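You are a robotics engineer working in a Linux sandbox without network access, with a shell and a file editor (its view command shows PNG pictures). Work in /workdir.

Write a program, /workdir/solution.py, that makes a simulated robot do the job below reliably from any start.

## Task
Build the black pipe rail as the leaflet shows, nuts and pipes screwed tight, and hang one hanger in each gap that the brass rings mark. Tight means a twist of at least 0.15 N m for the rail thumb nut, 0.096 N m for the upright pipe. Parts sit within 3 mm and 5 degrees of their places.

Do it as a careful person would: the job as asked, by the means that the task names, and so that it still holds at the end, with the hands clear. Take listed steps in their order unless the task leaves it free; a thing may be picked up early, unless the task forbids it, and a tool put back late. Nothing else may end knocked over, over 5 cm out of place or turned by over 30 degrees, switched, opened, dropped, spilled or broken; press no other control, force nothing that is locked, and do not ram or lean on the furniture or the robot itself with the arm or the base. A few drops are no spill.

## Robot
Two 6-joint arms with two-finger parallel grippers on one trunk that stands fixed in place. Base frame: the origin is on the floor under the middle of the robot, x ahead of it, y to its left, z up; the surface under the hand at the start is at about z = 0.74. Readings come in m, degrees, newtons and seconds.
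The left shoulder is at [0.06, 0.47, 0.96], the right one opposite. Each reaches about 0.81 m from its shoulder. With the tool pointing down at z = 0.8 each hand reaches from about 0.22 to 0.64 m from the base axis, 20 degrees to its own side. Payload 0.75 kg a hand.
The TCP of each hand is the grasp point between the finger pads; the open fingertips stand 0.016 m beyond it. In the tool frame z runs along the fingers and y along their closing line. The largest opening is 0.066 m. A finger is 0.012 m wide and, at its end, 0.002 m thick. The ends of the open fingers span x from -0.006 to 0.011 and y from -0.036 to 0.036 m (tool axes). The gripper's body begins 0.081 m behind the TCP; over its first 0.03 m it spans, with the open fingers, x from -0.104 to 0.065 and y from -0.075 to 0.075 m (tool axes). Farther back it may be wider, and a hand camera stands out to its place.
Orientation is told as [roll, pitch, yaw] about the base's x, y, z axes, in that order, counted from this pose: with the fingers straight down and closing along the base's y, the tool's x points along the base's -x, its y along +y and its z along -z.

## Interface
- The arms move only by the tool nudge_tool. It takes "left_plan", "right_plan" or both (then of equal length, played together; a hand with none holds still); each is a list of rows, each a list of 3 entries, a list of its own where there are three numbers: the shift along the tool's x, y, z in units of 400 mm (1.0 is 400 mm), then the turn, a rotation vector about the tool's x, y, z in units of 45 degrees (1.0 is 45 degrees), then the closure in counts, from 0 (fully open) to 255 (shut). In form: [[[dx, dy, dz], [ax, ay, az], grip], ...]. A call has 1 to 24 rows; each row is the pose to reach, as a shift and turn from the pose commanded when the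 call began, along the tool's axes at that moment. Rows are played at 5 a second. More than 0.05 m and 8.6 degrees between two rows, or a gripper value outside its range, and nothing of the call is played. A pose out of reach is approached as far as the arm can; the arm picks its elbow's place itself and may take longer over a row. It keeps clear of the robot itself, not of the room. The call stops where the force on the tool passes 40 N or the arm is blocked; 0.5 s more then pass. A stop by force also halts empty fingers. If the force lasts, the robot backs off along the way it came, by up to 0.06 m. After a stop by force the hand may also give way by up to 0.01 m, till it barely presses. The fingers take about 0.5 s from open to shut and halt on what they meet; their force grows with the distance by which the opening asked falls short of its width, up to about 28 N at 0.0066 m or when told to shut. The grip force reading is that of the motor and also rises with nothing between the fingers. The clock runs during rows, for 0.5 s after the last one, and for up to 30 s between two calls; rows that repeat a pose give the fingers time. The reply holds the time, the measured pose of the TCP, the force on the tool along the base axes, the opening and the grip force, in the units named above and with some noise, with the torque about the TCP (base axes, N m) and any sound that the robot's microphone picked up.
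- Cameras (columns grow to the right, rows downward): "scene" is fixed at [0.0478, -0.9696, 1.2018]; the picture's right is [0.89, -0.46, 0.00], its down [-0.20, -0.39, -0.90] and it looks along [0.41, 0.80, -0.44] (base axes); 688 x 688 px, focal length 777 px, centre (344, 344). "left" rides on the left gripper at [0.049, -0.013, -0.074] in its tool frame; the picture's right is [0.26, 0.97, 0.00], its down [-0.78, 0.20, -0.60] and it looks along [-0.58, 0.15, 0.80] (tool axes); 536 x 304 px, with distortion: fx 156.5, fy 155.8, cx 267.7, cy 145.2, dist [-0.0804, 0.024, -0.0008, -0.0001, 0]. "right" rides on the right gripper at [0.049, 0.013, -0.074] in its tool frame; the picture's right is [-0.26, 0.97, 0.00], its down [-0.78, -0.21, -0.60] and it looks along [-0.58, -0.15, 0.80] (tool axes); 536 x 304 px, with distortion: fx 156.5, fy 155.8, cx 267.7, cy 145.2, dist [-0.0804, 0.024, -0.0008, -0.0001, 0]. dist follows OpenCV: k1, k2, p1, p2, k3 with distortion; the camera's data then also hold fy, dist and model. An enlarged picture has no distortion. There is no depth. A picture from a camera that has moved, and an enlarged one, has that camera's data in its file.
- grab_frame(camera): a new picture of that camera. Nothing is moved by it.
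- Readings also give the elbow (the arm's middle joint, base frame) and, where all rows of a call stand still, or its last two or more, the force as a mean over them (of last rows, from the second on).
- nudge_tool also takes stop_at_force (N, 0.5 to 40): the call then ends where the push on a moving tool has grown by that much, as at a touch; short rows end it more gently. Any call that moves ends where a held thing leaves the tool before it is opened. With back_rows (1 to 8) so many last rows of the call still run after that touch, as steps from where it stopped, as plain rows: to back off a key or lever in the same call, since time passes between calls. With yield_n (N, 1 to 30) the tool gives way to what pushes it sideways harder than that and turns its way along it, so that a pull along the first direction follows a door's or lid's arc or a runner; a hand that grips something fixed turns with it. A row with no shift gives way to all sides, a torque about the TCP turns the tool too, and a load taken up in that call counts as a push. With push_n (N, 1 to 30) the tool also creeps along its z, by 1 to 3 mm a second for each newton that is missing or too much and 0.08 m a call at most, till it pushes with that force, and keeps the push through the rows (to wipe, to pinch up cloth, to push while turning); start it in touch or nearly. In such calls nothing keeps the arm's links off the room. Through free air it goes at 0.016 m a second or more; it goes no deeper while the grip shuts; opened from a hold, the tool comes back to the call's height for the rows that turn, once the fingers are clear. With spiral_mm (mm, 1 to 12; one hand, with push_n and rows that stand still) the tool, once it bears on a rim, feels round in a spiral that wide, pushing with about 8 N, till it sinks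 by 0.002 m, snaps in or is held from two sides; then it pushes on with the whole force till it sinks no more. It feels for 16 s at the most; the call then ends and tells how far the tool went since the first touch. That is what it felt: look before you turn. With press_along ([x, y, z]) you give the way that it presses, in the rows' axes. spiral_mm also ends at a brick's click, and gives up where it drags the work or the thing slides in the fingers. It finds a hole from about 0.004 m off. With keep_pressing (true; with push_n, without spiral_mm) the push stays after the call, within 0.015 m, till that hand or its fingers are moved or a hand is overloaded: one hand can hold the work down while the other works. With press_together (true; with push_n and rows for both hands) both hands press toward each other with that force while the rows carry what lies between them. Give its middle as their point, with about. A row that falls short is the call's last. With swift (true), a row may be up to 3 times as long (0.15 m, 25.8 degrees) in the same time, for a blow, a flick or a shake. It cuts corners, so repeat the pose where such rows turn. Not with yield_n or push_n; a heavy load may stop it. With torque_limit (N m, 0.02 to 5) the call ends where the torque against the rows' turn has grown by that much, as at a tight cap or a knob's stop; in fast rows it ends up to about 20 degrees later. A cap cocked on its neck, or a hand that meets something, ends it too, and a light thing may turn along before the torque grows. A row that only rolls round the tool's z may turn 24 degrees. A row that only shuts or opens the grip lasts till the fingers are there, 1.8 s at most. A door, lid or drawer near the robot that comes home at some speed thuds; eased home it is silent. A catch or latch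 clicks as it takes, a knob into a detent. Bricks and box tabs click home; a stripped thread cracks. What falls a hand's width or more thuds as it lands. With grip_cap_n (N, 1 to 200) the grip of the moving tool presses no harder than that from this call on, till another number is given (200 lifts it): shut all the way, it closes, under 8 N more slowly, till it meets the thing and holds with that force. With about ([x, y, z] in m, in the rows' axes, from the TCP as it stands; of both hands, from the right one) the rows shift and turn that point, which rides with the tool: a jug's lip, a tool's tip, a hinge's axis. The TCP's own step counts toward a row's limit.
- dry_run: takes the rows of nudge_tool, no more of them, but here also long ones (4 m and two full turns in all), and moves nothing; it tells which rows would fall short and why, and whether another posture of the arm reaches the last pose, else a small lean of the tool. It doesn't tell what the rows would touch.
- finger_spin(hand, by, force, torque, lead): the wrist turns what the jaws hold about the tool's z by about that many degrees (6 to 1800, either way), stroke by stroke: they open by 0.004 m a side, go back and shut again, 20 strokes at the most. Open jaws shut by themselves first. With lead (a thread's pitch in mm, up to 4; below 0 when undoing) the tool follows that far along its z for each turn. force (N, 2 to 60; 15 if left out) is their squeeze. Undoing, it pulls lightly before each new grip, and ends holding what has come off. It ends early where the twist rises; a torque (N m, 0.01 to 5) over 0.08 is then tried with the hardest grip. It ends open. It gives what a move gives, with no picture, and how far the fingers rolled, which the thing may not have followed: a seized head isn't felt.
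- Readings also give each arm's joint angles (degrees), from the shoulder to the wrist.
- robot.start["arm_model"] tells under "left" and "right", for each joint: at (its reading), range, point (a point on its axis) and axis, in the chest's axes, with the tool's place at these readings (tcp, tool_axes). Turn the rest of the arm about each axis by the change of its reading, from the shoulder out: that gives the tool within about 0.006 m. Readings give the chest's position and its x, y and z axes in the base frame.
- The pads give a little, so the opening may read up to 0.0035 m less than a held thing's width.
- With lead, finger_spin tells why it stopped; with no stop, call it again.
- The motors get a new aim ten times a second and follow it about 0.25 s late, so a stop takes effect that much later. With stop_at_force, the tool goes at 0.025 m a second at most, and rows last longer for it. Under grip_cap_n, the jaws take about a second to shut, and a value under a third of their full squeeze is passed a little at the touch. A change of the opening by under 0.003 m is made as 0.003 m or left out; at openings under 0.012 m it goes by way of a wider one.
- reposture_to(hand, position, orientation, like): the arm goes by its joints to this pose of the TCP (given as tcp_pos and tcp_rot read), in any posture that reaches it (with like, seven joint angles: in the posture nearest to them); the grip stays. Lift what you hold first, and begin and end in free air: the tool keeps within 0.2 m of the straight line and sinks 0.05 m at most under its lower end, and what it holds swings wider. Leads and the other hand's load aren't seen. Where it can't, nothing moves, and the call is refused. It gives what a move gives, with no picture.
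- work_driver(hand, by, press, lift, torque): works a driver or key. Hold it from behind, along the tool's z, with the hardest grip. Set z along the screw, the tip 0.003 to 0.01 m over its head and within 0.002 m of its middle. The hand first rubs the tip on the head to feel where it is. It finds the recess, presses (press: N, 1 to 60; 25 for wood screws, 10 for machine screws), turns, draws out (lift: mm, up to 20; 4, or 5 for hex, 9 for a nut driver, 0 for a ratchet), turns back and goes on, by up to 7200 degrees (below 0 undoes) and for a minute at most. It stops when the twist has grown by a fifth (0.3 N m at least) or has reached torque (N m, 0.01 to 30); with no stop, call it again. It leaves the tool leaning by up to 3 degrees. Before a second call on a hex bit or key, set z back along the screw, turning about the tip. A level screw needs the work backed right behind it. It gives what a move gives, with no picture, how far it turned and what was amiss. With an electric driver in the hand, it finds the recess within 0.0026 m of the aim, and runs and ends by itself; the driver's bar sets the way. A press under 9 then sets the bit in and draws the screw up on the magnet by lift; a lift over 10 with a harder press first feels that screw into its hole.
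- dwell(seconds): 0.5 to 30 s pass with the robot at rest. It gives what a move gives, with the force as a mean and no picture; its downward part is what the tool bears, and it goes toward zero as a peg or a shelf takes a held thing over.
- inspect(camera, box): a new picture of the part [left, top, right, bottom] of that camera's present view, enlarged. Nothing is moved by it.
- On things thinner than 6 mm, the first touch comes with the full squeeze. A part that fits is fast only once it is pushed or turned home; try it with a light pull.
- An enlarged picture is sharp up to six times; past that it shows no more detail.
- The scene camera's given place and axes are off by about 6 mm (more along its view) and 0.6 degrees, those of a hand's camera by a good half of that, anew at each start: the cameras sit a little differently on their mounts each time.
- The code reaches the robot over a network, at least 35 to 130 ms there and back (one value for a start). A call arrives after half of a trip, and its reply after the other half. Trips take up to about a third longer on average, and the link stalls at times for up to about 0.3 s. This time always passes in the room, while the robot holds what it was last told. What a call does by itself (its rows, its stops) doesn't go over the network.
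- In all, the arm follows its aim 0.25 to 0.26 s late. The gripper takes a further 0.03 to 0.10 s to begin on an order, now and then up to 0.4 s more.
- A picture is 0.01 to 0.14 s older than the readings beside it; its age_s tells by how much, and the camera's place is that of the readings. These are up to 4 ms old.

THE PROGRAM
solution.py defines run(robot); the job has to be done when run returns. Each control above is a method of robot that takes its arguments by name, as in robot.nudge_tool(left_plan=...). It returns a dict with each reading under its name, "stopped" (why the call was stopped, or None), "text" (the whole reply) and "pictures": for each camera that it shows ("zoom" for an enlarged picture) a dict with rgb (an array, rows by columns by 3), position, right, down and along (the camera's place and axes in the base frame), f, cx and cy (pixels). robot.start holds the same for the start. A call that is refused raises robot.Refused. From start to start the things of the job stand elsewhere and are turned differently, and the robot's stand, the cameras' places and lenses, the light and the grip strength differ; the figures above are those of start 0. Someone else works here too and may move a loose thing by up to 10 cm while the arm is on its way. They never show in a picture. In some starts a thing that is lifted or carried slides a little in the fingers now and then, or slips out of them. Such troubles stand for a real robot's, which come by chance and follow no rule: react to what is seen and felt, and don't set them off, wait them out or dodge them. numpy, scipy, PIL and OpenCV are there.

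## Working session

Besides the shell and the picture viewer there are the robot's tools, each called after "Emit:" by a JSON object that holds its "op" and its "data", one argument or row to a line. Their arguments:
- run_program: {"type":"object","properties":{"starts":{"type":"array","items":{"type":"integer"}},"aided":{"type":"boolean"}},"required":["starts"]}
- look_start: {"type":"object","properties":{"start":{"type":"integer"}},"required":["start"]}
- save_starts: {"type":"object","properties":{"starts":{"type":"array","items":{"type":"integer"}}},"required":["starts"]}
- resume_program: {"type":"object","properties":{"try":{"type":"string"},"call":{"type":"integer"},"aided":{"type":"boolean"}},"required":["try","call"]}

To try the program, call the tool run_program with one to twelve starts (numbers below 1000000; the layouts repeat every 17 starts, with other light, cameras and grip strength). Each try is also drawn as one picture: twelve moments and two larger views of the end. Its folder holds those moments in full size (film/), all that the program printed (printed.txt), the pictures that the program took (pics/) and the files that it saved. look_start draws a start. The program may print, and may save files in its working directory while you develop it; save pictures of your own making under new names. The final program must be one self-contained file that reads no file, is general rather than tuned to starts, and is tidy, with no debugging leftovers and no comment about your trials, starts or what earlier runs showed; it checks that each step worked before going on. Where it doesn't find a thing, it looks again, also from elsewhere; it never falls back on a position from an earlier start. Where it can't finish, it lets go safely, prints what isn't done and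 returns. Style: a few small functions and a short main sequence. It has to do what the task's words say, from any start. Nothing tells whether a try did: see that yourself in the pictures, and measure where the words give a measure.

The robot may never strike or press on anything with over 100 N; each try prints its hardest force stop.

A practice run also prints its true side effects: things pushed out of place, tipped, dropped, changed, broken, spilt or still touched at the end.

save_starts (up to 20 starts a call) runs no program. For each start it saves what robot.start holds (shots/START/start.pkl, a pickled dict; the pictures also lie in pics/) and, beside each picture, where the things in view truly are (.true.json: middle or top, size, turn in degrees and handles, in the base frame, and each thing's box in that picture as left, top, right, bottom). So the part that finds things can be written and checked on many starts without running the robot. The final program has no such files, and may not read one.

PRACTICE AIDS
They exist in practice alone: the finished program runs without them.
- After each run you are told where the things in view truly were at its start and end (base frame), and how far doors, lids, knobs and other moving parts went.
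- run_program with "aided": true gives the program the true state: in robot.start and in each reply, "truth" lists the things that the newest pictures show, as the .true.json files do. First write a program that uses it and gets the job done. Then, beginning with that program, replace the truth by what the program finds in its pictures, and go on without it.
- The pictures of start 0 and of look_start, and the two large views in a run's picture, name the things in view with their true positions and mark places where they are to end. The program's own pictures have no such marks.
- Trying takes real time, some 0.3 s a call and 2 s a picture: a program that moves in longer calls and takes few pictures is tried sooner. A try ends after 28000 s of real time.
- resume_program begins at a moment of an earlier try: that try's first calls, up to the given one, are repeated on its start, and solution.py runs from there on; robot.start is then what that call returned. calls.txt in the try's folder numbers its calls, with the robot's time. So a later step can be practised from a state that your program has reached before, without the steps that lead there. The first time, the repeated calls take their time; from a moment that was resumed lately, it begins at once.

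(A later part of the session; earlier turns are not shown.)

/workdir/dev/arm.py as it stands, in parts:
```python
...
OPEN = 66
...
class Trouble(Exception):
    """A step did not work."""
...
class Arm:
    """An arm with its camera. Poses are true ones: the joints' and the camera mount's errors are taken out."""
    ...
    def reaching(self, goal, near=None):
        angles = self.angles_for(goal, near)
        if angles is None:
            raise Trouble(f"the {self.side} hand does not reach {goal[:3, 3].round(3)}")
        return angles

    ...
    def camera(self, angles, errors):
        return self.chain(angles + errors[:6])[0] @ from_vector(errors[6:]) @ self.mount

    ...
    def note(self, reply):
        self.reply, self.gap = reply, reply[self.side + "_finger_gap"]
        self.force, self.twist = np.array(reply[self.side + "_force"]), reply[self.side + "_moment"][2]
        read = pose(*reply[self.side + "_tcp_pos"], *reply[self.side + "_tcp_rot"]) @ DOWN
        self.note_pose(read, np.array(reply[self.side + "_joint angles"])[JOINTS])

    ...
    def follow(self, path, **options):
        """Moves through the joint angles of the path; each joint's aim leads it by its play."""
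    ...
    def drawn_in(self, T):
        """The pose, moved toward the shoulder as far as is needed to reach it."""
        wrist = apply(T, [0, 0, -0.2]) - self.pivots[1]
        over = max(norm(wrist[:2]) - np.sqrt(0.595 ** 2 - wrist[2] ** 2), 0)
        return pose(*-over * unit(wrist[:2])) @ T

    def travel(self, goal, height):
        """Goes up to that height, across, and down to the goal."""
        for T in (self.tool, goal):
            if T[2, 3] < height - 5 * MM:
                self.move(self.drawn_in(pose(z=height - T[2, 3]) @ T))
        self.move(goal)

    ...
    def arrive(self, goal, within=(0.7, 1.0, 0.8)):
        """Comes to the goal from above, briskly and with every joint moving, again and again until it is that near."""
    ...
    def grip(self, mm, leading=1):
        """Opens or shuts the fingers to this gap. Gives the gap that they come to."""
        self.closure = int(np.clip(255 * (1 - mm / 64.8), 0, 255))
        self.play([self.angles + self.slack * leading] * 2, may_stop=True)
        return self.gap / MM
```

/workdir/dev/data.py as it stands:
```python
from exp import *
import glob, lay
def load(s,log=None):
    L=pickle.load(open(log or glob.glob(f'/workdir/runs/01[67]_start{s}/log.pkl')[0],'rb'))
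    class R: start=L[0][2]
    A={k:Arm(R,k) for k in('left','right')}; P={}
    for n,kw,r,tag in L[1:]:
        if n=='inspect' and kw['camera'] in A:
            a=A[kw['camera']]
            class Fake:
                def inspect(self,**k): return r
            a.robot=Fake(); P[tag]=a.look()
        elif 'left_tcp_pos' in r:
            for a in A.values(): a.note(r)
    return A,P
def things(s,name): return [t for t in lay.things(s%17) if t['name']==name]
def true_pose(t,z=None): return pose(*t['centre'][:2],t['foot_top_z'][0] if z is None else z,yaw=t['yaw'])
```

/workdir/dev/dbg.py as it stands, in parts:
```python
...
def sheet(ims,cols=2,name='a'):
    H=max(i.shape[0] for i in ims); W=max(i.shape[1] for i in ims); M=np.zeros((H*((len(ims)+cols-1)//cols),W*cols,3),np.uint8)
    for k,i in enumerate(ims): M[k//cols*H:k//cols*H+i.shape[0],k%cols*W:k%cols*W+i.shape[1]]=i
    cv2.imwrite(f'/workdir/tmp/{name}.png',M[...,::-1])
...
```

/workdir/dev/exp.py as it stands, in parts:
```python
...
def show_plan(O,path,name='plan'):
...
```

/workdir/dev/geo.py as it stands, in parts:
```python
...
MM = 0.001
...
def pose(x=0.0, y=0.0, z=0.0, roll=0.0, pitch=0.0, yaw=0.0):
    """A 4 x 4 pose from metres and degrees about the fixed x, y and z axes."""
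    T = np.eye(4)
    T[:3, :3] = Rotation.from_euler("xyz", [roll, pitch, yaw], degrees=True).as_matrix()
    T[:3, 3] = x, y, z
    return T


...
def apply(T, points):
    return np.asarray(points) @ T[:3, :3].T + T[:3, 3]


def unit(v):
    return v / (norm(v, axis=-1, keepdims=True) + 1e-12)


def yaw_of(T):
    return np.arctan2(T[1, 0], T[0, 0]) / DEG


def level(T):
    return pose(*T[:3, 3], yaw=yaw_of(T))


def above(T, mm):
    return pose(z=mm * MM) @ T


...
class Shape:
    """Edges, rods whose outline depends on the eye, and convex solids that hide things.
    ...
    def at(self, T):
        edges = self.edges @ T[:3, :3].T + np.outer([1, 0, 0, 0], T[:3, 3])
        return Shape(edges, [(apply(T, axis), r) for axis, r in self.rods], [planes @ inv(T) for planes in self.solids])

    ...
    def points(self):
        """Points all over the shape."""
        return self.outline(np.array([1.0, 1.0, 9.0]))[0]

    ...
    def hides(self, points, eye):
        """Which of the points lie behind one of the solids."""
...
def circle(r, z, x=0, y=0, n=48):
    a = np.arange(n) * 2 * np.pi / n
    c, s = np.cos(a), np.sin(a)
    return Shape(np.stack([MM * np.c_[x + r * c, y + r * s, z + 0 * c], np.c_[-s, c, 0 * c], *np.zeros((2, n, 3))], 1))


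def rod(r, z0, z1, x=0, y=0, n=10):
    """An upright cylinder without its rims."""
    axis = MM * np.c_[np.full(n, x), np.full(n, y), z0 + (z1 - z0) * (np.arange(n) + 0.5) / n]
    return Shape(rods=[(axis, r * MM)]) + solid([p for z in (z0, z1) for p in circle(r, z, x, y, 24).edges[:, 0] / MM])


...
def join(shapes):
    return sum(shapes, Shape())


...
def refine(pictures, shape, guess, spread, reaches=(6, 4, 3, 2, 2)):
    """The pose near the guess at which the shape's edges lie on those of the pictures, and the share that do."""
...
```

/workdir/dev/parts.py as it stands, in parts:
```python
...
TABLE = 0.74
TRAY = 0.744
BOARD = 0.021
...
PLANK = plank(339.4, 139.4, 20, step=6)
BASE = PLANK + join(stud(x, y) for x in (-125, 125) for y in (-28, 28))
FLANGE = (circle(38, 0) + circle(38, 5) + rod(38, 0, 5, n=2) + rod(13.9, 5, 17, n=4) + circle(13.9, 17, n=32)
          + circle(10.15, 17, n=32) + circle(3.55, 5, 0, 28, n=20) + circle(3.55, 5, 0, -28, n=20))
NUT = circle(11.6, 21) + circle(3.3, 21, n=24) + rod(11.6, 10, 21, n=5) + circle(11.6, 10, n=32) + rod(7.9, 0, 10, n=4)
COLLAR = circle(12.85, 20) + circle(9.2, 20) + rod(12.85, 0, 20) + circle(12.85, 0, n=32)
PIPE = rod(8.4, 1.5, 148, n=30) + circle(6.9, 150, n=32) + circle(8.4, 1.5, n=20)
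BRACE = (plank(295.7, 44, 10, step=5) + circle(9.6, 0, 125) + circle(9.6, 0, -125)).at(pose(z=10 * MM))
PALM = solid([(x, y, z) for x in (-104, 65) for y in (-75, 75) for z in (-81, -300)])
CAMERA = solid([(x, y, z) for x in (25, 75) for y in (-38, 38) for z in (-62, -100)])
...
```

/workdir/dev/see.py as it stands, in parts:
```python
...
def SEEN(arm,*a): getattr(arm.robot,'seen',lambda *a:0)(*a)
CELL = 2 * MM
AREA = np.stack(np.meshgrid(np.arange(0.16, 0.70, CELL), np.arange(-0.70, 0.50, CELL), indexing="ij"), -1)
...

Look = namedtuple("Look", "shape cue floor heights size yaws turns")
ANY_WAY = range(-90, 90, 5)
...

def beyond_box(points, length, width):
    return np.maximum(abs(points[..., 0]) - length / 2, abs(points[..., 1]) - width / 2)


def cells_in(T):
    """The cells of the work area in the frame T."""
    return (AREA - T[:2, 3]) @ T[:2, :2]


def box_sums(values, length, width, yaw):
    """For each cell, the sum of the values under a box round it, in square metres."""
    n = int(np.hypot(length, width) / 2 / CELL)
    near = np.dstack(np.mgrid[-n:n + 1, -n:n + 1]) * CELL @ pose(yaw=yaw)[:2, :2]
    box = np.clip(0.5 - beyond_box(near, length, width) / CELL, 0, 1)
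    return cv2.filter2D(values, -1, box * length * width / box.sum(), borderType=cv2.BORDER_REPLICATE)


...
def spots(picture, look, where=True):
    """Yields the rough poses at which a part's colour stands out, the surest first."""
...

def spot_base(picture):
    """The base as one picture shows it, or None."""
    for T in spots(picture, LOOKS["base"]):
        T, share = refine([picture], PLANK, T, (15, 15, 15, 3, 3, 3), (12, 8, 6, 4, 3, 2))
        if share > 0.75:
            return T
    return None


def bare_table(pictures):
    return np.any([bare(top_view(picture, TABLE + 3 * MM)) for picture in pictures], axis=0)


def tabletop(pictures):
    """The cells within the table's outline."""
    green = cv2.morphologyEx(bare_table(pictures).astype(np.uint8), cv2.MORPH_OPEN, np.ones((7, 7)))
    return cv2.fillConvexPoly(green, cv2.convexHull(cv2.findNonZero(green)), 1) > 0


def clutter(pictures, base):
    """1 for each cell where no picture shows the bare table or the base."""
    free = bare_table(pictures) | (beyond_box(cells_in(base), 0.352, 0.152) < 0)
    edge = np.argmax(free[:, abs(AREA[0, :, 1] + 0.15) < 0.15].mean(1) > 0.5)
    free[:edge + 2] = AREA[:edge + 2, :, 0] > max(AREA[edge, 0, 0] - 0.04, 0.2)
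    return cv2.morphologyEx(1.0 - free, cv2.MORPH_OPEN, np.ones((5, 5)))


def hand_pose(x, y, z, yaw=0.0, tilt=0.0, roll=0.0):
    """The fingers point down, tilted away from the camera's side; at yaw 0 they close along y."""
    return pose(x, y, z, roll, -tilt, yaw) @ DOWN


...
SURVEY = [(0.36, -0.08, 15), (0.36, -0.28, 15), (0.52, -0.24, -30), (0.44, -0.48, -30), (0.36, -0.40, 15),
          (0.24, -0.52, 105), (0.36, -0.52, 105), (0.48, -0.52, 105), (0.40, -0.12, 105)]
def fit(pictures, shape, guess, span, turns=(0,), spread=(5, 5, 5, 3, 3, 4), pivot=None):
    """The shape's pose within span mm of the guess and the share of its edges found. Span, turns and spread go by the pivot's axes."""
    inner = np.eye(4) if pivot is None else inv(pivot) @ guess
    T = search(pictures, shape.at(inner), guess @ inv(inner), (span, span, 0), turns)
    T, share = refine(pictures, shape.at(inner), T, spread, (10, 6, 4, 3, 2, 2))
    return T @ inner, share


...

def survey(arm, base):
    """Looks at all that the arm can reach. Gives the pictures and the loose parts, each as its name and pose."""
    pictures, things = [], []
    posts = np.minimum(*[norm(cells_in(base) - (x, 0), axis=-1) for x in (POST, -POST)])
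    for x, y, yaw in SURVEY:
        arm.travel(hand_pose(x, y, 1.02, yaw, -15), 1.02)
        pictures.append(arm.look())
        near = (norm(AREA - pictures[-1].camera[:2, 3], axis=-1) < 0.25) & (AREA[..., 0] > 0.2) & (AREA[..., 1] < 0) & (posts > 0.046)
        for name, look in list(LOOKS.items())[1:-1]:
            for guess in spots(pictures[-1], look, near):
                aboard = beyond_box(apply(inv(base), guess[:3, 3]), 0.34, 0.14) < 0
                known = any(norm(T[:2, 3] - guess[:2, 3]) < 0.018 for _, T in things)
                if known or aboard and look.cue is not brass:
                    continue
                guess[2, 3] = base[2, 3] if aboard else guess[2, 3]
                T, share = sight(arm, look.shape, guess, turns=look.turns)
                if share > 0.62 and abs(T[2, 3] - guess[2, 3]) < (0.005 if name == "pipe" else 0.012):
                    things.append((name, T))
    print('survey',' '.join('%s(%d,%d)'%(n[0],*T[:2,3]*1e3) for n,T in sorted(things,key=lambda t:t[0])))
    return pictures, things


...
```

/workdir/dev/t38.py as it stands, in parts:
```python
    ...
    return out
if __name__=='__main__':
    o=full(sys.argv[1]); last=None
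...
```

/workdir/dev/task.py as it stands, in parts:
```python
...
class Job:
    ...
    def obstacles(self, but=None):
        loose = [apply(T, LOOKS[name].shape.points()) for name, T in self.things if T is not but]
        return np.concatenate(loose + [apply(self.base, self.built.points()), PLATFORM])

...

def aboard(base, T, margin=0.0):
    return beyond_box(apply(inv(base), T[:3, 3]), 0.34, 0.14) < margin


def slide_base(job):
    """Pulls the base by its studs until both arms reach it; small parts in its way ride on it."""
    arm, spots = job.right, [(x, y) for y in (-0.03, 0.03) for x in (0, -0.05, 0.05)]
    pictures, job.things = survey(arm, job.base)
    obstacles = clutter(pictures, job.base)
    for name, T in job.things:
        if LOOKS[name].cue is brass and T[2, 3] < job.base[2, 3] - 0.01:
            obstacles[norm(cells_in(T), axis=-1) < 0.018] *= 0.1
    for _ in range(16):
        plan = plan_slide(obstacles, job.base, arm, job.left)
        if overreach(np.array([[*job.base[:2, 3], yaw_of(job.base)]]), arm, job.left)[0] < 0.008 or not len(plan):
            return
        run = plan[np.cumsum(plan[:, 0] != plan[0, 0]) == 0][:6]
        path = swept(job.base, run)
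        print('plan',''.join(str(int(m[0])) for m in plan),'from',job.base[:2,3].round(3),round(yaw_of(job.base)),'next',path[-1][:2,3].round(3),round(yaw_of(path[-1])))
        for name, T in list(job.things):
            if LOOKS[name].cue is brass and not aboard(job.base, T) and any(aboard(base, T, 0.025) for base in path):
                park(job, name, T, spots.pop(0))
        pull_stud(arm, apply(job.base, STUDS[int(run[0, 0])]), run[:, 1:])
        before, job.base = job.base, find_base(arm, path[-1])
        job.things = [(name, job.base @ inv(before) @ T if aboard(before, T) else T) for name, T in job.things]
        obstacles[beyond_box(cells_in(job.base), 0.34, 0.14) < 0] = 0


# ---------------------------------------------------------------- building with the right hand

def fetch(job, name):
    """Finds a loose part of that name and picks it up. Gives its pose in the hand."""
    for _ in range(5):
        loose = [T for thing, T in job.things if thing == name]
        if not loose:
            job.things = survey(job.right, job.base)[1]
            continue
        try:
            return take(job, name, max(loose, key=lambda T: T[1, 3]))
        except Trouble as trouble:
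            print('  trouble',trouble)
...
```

```bash
cd /workdir/dev; ls ../runs/*/cal.pkl; python - <<'E'
s=open('see.py').read()
a=s.index("Look = namedtuple"); b=s.index("def beyond_box")
s=s[:a]+'''def lying(length, radius):
    return pose(-length / 2 * MM, 0, radius * MM, pitch=90)


# A look is a patch of colour and the parts that it may be, each with the way that it rests and the turns to try.
Look = namedtuple("Look", "cue floor heights size yaws parts")
ANY_WAY, ROUND, UPRIGHT = range(-90, 90, 5), range(0, 360, 15), pose()
BASE_LOOK = Look(oak, TABLE + BOARD, [0], (0.34, 0.14), ANY_WAY, [])
RAIL_LOOK = Look(black, TRAY, [0.028], (0.27, 0.018), ANY_WAY, [])
LOOKS = [Look(oak, TRAY + 0.014, [0.01], (0.296, 0.044), ANY_WAY, [("brace", UPRIGHT, (-2, 0, 2))]),
         Look(black, TRAY, [0.005], (0.066, 0.066), [0], [("flange", UPRIGHT, ANY_WAY)]),
         Look(black, TRAY, [0.035, 0.09, 0.145], (0.014, 0.014), [0], [("pipe", UPRIGHT, [0])]),
         Look(brass, TRAY, [0.013], (0.02, 0.02), [0],
              [("collar", UPRIGHT, [0]), ("nut", UPRIGHT, [0]), ("nut", pose(z=21 * MM, roll=180), [0]),
               ("nut", lying(21, 11.6), ROUND), ("collar", lying(20, 12.85), ROUND)])]


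'''+s[b:]
s=s.replace('''def spot_base(picture):
    """The base as one picture shows it, or None."""
    for T in spots(picture, LOOKS["base"]):
        T, share = refine([picture], PLANK, T, (15, 15, 15, 3, 3, 3), (12, 8, 6, 4, 3, 2))
''','''def spot_base(picture, work=BASE):
    """The base as one picture shows it, or None."""
    for T in spots(picture, BASE_LOOK):
        T, share = refine([picture], Shape(PLANK.edges, solids=work.solids), T, (15, 15, 15, 3, 3, 3), (12, 8, 6, 4, 3, 2))
''')
a=s.index("def tabletop"); b=s.index("def hand_pose")
s=s[:a]+'''def clutter(pictures, base):
    """1 for each cell where no picture shows the bare table or the base, and the x of the table's near edge."""
    free = bare_table(pictures) | (beyond_box(cells_in(base), 0.352, 0.152) < 0)
    edge = AREA[np.argmax(free[:, abs(AREA[0, :, 1] + 0.15) < 0.15].mean(1) > 0.5), 0, 0]
    free = np.where(AREA[..., 0] < edge + 2 * CELL, AREA[..., 0] > max(edge - 0.065, 0.205), free)
    return cv2.morphologyEx(1.0 - free, cv2.MORPH_OPEN, np.ones((5, 5))), edge


'''+s[b:]
a=s.index("def survey(")
s=s[:a]+'''def aboard(base, T, margin=0.0):
    return beyond_box(apply(inv(base), T[:3, 3]), 0.34, 0.14) < margin


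def identify(arm, look, guess):
    """The part that best fits a close picture of the spot: its share of edges found, its name and its pose."""
    picture, found = arm.look(apply(guess, SHAPES[look.parts[0][0]].points()), 15 * MM), []
    for name, rest, turns in look.parts:
        T, share = fit([picture], SHAPES[name].at(rest), guess, 12, turns, (5, 5, 5, 4, 4, 6))
        found.append((share * (abs(T[2, 3] - guess[2, 3]) < (0.006 if name == "pipe" else 0.012)), name, T @ rest))
        if found[-1][0] > 0.75:
            break
    best=max(found, key=lambda candidate: candidate[0]); SEEN(arm,picture,SHAPES[best[1]],best[2],best[0])
    return max(found, key=lambda candidate: candidate[0])


def loose_parts(arm, picture, base, work, things):
    """Adds the parts near the camera that are neither among the things nor built into the work."""
    eye = picture.camera[:3, 3]
    near = (norm(AREA - eye[:2], axis=-1) < 0.25) & (AREA[..., 0] > 0.2) & (AREA[..., 1] < 0.05)
    for look in LOOKS:
        for guess in spots(picture, look, near):
            raised = pose(*(base[2, 3] - look.floor) * (eye - guess[:3, 3]) / (eye[2] - look.floor)) @ guess
            guess = raised if aboard(base, raised) else guess
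            built = work.at(base).hides(apply(guess, [(0, 0, look.heights[0] - 2 * MM)]), eye)[0]
            if not built and all(norm(middle_of(name, T) - guess[:2, 3]) > 0.018 for name, T in things):
                share, name, T = identify(arm, look, guess)
                if share > 0.6 and all(norm(middle_of(name, T) - middle_of(*thing)) > 0.015 for thing in things):
                    things.append((name, T))


def middle_of(name, T):
    return apply(T, SHAPES[name].points().mean(0) * (0, 0, 1))[:2]


def survey(arm, base, work, turn=0):
    """Looks at all that the arm can reach. Gives the pictures and the loose parts, each as its name and pose."""
    pictures, things = [], []
    for x, y, yaw in SURVEY:
        arm.travel(arm.drawn_in(hand_pose(x, y, 1.02, yaw + turn, -15)), 1.02)
        pictures.append(arm.look())
        loose_parts(arm, pictures[-1], base, work, things)
    print('survey',' '.join('%s(%d,%d%s)'%(n[0],*T[:2,3]*1e3,' %.1f'%T[2,2] if T[2,2]<.98 else '') for n,T in sorted(things,key=lambda t:t[0])))
    return pictures, things


def find_base(arm, work, guess):
    """Looks for the base from above, first where it was. Of its two like poses, gives the one nearer to the guess."""
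    for x, y, yaw in [(*guess[:2, 3], (yaw_of(guess) + 145) % 180 - 40), (0.38, -0.14, 0), (0.42, -0.16, 105), (0.4, -0.3, 105)]:
        arm.travel(arm.drawn_in(hand_pose(x, y, 1.02, yaw, -5)), 1.02)
        T = spot_base(arm.look(), work)
        if T is not None:
            T = pose(*T[:2, 3], guess[2, 3], yaw=yaw_of(T) + 180 * (T[:2, 0] @ guess[:2, 0] < 0))
            return level(refine([arm.look(apply(T, PLANK.points()))], work, T, (8, 8, 0.5, 0.05, 0.05, 3), (12, 8, 6, 4, 3, 2))[0])
    raise Trouble("the base is not to be seen")
'''
open('see.py','w').write(s)
s=open('parts.py').read()
s=s.replace("NUT = circle(11.6, 21) + circle(3.3, 21, n=24) + rod(11.6, 10, 21, n=5) + circle(11.6, 10, n=32) + rod(7.9, 0, 10, n=4)",
"NUT = (circle(11.6, 21) + circle(3.3, 21, n=24) + rod(11.6, 10, 21, n=5) + circle(11.6, 10, n=32) + rod(7.9, 0, 10, n=4)\n       + circle(7.9, 0, n=20) + circle(3.3, 0, n=12))")
s=s.replace("PALM = solid","SHAPES = {\"flange\": FLANGE, \"nut\": NUT, \"pipe\": PIPE, \"collar\": COLLAR, \"brace\": BRACE}\nPALM = solid")
open('parts.py','w').write(s)
E
```

```text
../runs/018_start118/cal.pkl
../runs/018_start124/cal.pkl
../runs/018_start125/cal.pkl
../runs/018_start126/cal.pkl
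../runs/019_start119/cal.pkl
../runs/019_start123/cal.pkl
../runs/019_start126/cal.pkl
../runs/020_start119/cal.pkl
../runs/020_start121/cal.pkl
../runs/020_start123/cal.pkl
```

```bash
cd /workdir/dev; cat > drag.py <<'E'
from see import *

# ---------------------------------------------------------------- planning how to slide the base; a place is its x, y and yaw

STUDS = np.array([(x, y) for x in (-POST, POST) for y in (-STUD, STUD)])
BRACE_ENDS = np.array([(-0.06, 0), (0.06, 0)])


def turned(vectors, yaw):
    c, s = np.cos(yaw * DEG), np.sin(yaw * DEG)
    return np.stack([vectors[..., 0] * c - vectors[..., 1] * s, vectors[..., 0] * s + vectors[..., 1] * c], -1)


def overreach(places, arm, points, reach, yaws, edge):
    """By how many metres the base at these places would be out of the arm's reach, turned away, or over the table's edge."""
    yaw = (places[:, 2] + 90) % 180 - 90
    over = [norm(places[:, :2] + turned(np.array(point), yaw) - arm.pivots[0, :2], axis=1) - reach for point in points]
    over += [0.003 * (yaws[0] - yaw), 0.003 * (yaw - yaws[1]), max(edge - 0.005, 0.265) - places[:, 0] + POST * np.cos(yaw * DEG)]
    return np.maximum(over, 0).sum(0)


def trailed(places, moves):
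    """Where the base comes to lie by the moves, each a point of the base and the shift of that point."""
    lever, shifts = turned(moves[:, :2], places[:, 2]), moves[:, 2:]
    swing = lever[:, 0] * shifts[:, 1] - lever[:, 1] * shifts[:, 0]
    yaw = places[:, 2] + swing / (0.145 ** 2 + (lever ** 2).sum(1)) / DEG
    return np.c_[places[:, :2] + lever + shifts - turned(moves[:, :2], yaw), yaw]


def plan_slide(obstacles, base, handles, shoulder, misplaced):
    """The moves by the handles that leave the base least misplaced and brush few things on the way."""
    brushed = np.array([box_sums(obstacles, 0.34, 0.14, yaw) + 0.1 * box_sums(obstacles, 0.37, 0.17, yaw)
                        for yaw in range(0, 180, 2)], np.float32)

    def toll(places):
        i, j = np.clip((places[:, :2] - AREA[0, 0]) / CELL + 0.5, 0, np.array(obstacles.shape) - 1).astype(int).T
        return 1 + 3e4 * brushed[np.round(places[:, 2] / 2).astype(int) % 90, i, j]
    moves = np.array([(*handle, *turned(np.array([0.016, 0]), way)) for handle in handles for way in range(0, 360, 30)])
    places, spent, plans = np.array([[*base[:2, 3], yaw_of(base)]]), np.zeros(1), np.zeros((1, 0), int)
    best = (np.inf, [])
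    for _ in range(40):
        total = spent + 2e4 * misplaced(places) + 30 * toll(places)
        best = min(best, (total.min(), list(plans[total.argmin()])))
        kept = np.argsort(total)[:2500]
        before, move = np.repeat(kept, len(moves)), np.tile(np.arange(len(moves)), len(kept))
        places = trailed(places[before], moves[move])
        stretch = norm(places[:, :2] + turned(moves[move, :2], places[:, 2]) - shoulder, axis=1)
        change = np.minimum(600 * norm(moves[plans[before, -1]] - moves[move], axis=1), 25) if plans.size else 120
        spent = spent[before] + toll(places) + change + 1e4 * (stretch > 0.655)
        order = np.argsort(spent)
        cells = np.round(np.c_[places / (0.008, 0.008, 4), move // 12][order]) @ (1, 1e3, 1e6, 1e9)
        kept = order[np.unique(cells, return_index=True)[1]]
        places, spent, plans = places[kept], spent[kept], np.c_[plans[before[kept]], move[kept]]
    return moves[best[1]]


def first_pull(base, plan):
    """The base's poses along as much of the plan as one grip can do, and a little further, since the soft arm trails."""
    moves = plan[np.cumsum(norm(plan - plan[0], axis=1) > 0.0165) == 0][:7]
    places = [np.array([[*base[:2, 3], yaw_of(base)]])]
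    for move in np.r_[moves, moves[-1:] * (1, 1, 0.4, 0.4)]:
        places.append(trailed(places[-1], move[None]))
    return [pose(x, y, base[2, 3], yaw=yaw) for x, y, yaw in np.concatenate(places)]


def stud_holds(arm, path, stud):
    """The tool's poses that take a stud along the path: the fingers close along the pull and lean as far as the reach needs."""
    points = np.array([apply(T, (*stud, 0)) for T in path])
    stretch = norm(points[:, :2] - arm.pivots[0, :2], axis=1).max()
    tilt, heading = np.arcsin(np.clip((stretch - 0.53) / 0.21, 0, 0.6)) / DEG, arm.heading(points[0])
    turn = (np.arctan2(*(points[-1] - points[0])[1::-1]) / DEG - heading) % 180 - 90
    hand = hand_pose(0, 0, (13 + tilt / 6) * MM, heading, tilt) @ pose(yaw=-turn) @ pose(-3 * MM, 0, -10 * MM)
    return [pose(*point) @ hand for point in points]


def brace_holds(arm, path, end):
    """The tool's poses that take the brace along the path, with the hand's long side toward the farther pipe."""
    return [T @ hand_pose(end[0] / 2, 0, 54 * MM, 180 * (end[0] > 0)) for T in path]


def pull(arm, holds, opening):
    """Grips at the first pose and moves through the others; the soft arm sinks as it pushes, so it aims higher then."""
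    outward = unit(holds[-1][:2, 3] - holds[0][:2, 3]) @ unit(holds[0][:2, 3] - arm.pivots[0, :2])
    arm.grip(opening)
    arm.travel(arm.drawn_in(above(holds[0], 40)), 0.96)
    arm.arrive(holds[0], (1.5, 2, 3))
    if arm.grip(0) > 3:
        g=arm.gap
        arm.follow([arm.reaching(above(hold, 5 * outward), arm.angles) for hold in holds[1:]], may_stop=True)
        print('  pulled',((arm.tool-holds[-1])[:3,3]*1e3).round(),arm.force,'gap',g,arm.gap)
    arm.grip(opening, leading=0)
    arm.move(arm.drawn_in(above(arm.tool, 40)))
    arm.grip(OPEN)
E
cat > t16.py <<'E'
from data import *
from drag import *
import time,sys
def survey_data(run):
    L=pickle.load(open(run+'/log.pkl','rb'))
    class R: start=L[0][2]
    a,l=Arm(R,'right'),Arm(R,'left'); a.errors,B=pickle.load(open(run+'/cal.pkl','rb'))[:2]; V=[]
    for n,kw,r,tag in L[1:]:
        if n=='inspect' and tag=='survey':
            class Fake:
                def inspect(self,**k): return r
            a.robot=Fake(); V.append(a.look())
        elif 'left_tcp_pos' in r: a.note(r)
    return a,l,B,V
def simulate(O,B,H,a,f):
    path=[B]; n=0; txt=''
    while n<20:
        plan=plan_slide(O,path[-1],H,a.pivots[0,:2],f)
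        if not len(plan): break
        p=first_pull(path[-1],plan); path+=p[1:-1]; n+=1; txt+=' %d:%d'%(norm(H-plan[0,:2],axis=1).argmin(),len(p)-2)
        holds=(stud_holds if H is STUDS else brace_holds)(a,p,plan[0,:2]); [a.reaching(h) for h in holds]
    E=np.array([[*path[-1][:2,3],yaw_of(path[-1])]]); print('  ',txt,E,'%.3f'%f(E)[0]); return path
if __name__=='__main__':
  ims=[]
  for run in sys.argv[1:]:
    a,l,B,V=survey_data(run); t=time.time()
    if not V: continue
    O,edge=clutter(V,B); print(run[-3:],'edge %.3f'%edge,B[:2,3],round(yaw_of(B)))
    path=simulate(O,B,STUDS,a,lambda P:overreach(P,a,[(POST,0),(-POST,0)],.535,(-3,22),edge))
    B=path[-1]@pose(yaw=180*(path[-1][0,0]<0))
    p2=simulate(O,B,BRACE_ENDS,a,lambda P:overreach(P,l,[(.081,.174),(-.081,.174)],.565,(8,25),edge))
    for p in(path,p2): im=show_plan(O,p,None); cv2.putText(im,run[-3:],(3,14),0,.5,(255,0,255)); ims.append(im)
  sheet(ims,4)
E
time python t16.py ../runs/018_start118 ../runs/018_start124 ../runs/018_start125 ../runs/019_start126 ../runs/020_start119 ../runs/020_start121 ../runs/020_start123
```

```text
126 edge 0.254 [ 0.52 -0.09] -68
    0:7 3:5 1:7 1:3 [[ 0.39 -0.14 -3.19]] 0.027
    1:6 [[ 0.44 -0.07  8.2 ]] 0.000
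real	0m20.870s
user	0m28.597s
sys	0m0.676s
```

```bash
cd /workdir; ls dev old/c6 runs; wc -l dev/*.py | tail -70
```

```text
dev:
__pycache__
arm.py
cal0.py
cal1.py
cal2.py
cal3.py
cal4.py
d1.py
d2.py
data.py
dbg.py
drag.py
exp.py
find.py
fs.py
geo.py
go.py
j1.py
j2.py
j3.py
kin.py
lay.py
left.py
main.py
parts.py
pic.py
plot.py
r1.py
rec.py
see.py
see_old.py
showlog.py
t1.py
t10.py
t11.py
t12.py
t13.py
t14.py
t15.py
t16.py
t17.py
t18.py
t19.py
t2.py
t20.py
t21.py
t22.py
t23.py
t24.py
t25.py
t26.py
t27.py
t28.py
t29.py
t3.py
t30.py
t31.py
t32.py
t33.py
t34.py
t35.py
t36.py
t37.py
t38.py
t39.py
t4.py
t40.py
t5.py
t6.py
t7.py
t8.py
t9.py
task.py
v1.py
v2.py
v3.py
v4.py
v5.py
v6.py
v7.py
v8.py
v9.py
views.py
vis0.py

old/c6:
arm.py
drag.py
geo.py
go.py
left.py
main.py
parts.py
rec.py
see.py
task.py

runs:
002_start0
003_start0
004_start0
004_start13
004_start4
005_start4
006_start13
007_start13
008_start4
009_start4
010_start0
011_start13
012_start0
012_start13
012_start4
013_start0
013_start13
013_start4
014_start13
015_start0
016_start100
016_start101
016_start102
016_start103
016_start104
016_start105
016_start106
016_start107
016_start108
017_start109
017_start110
017_start111
017_start112
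017_start113
017_start114
017_start115
017_start116
018_start118
018_start124
018_start125
018_start126
019_start119
019_start123
019_start126
020_start119
020_start121
020_start123
021_start119
021_start121
021_start123
022_start119
022_start123
023_start119
024_start119
025_start119
026_start119
027_start119
028_start119
029_start119
030_start119
031_start119
032_start119
033_start119
034_start119
035_start119
036_start119
037_start119
038_start136
038_start137
038_start138
038_start139
038_start140
038_start141
038_start142
038_start143
039_start136
040_start136
   265 dev/geo.py
     8 dev/go.py
    12 dev/j1.py
     7 dev/j2.py
    12 dev/j3.py
    32 dev/kin.py
    29 dev/lay.py
   203 dev/left.py
    23 dev/main.py
    59 dev/parts.py
    11 dev/pic.py
     9 dev/plot.py
     5 dev/r1.py
    34 dev/rec.py
   286 dev/see.py
   212 dev/see_old.py
     7 dev/showlog.py
    16 dev/t1.py
    22 dev/t10.py
    30 dev/t11.py
    10 dev/t12.py
    13 dev/t13.py
     7 dev/t14.py
    16 dev/t15.py
    33 dev/t16.py
     6 dev/t17.py
    10 dev/t18.py
     6 dev/t19.py
    13 dev/t2.py
    28 dev/t20.py
    13 dev/t21.py
    16 dev/t22.py
    16 dev/t23.py
     7 dev/t24.py
    16 dev/t25.py
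    17 dev/t26.py
    23 dev/t27.py
     7 dev/t28.py
     9 dev/t29.py
    13 dev/t3.py
     6 dev/t30.py
    12 dev/t31.py
     8 dev/t32.py
    14 dev/t33.py
    21 dev/t34.py
    19 dev/t35.py
    22 dev/t36.py
    30 dev/t37.py
    13 dev/t38.py
    16 dev/t39.py
    21 dev/t4.py
    27 dev/t40.py
    15 dev/t5.py
    23 dev/t6.py
    12 dev/t7.py
    13 dev/t8.py
     9 dev/t9.py
   300 dev/task.py
    12 dev/v1.py
    13 dev/v2.py
    12 dev/v3.py
    21 dev/v4.py
     7 dev/v5.py
    14 dev/v6.py
    32 dev/v7.py
    18 dev/v8.py
     5 dev/v9.py
    12 dev/views.py
    57 dev/vis0.py
  2992 total
```

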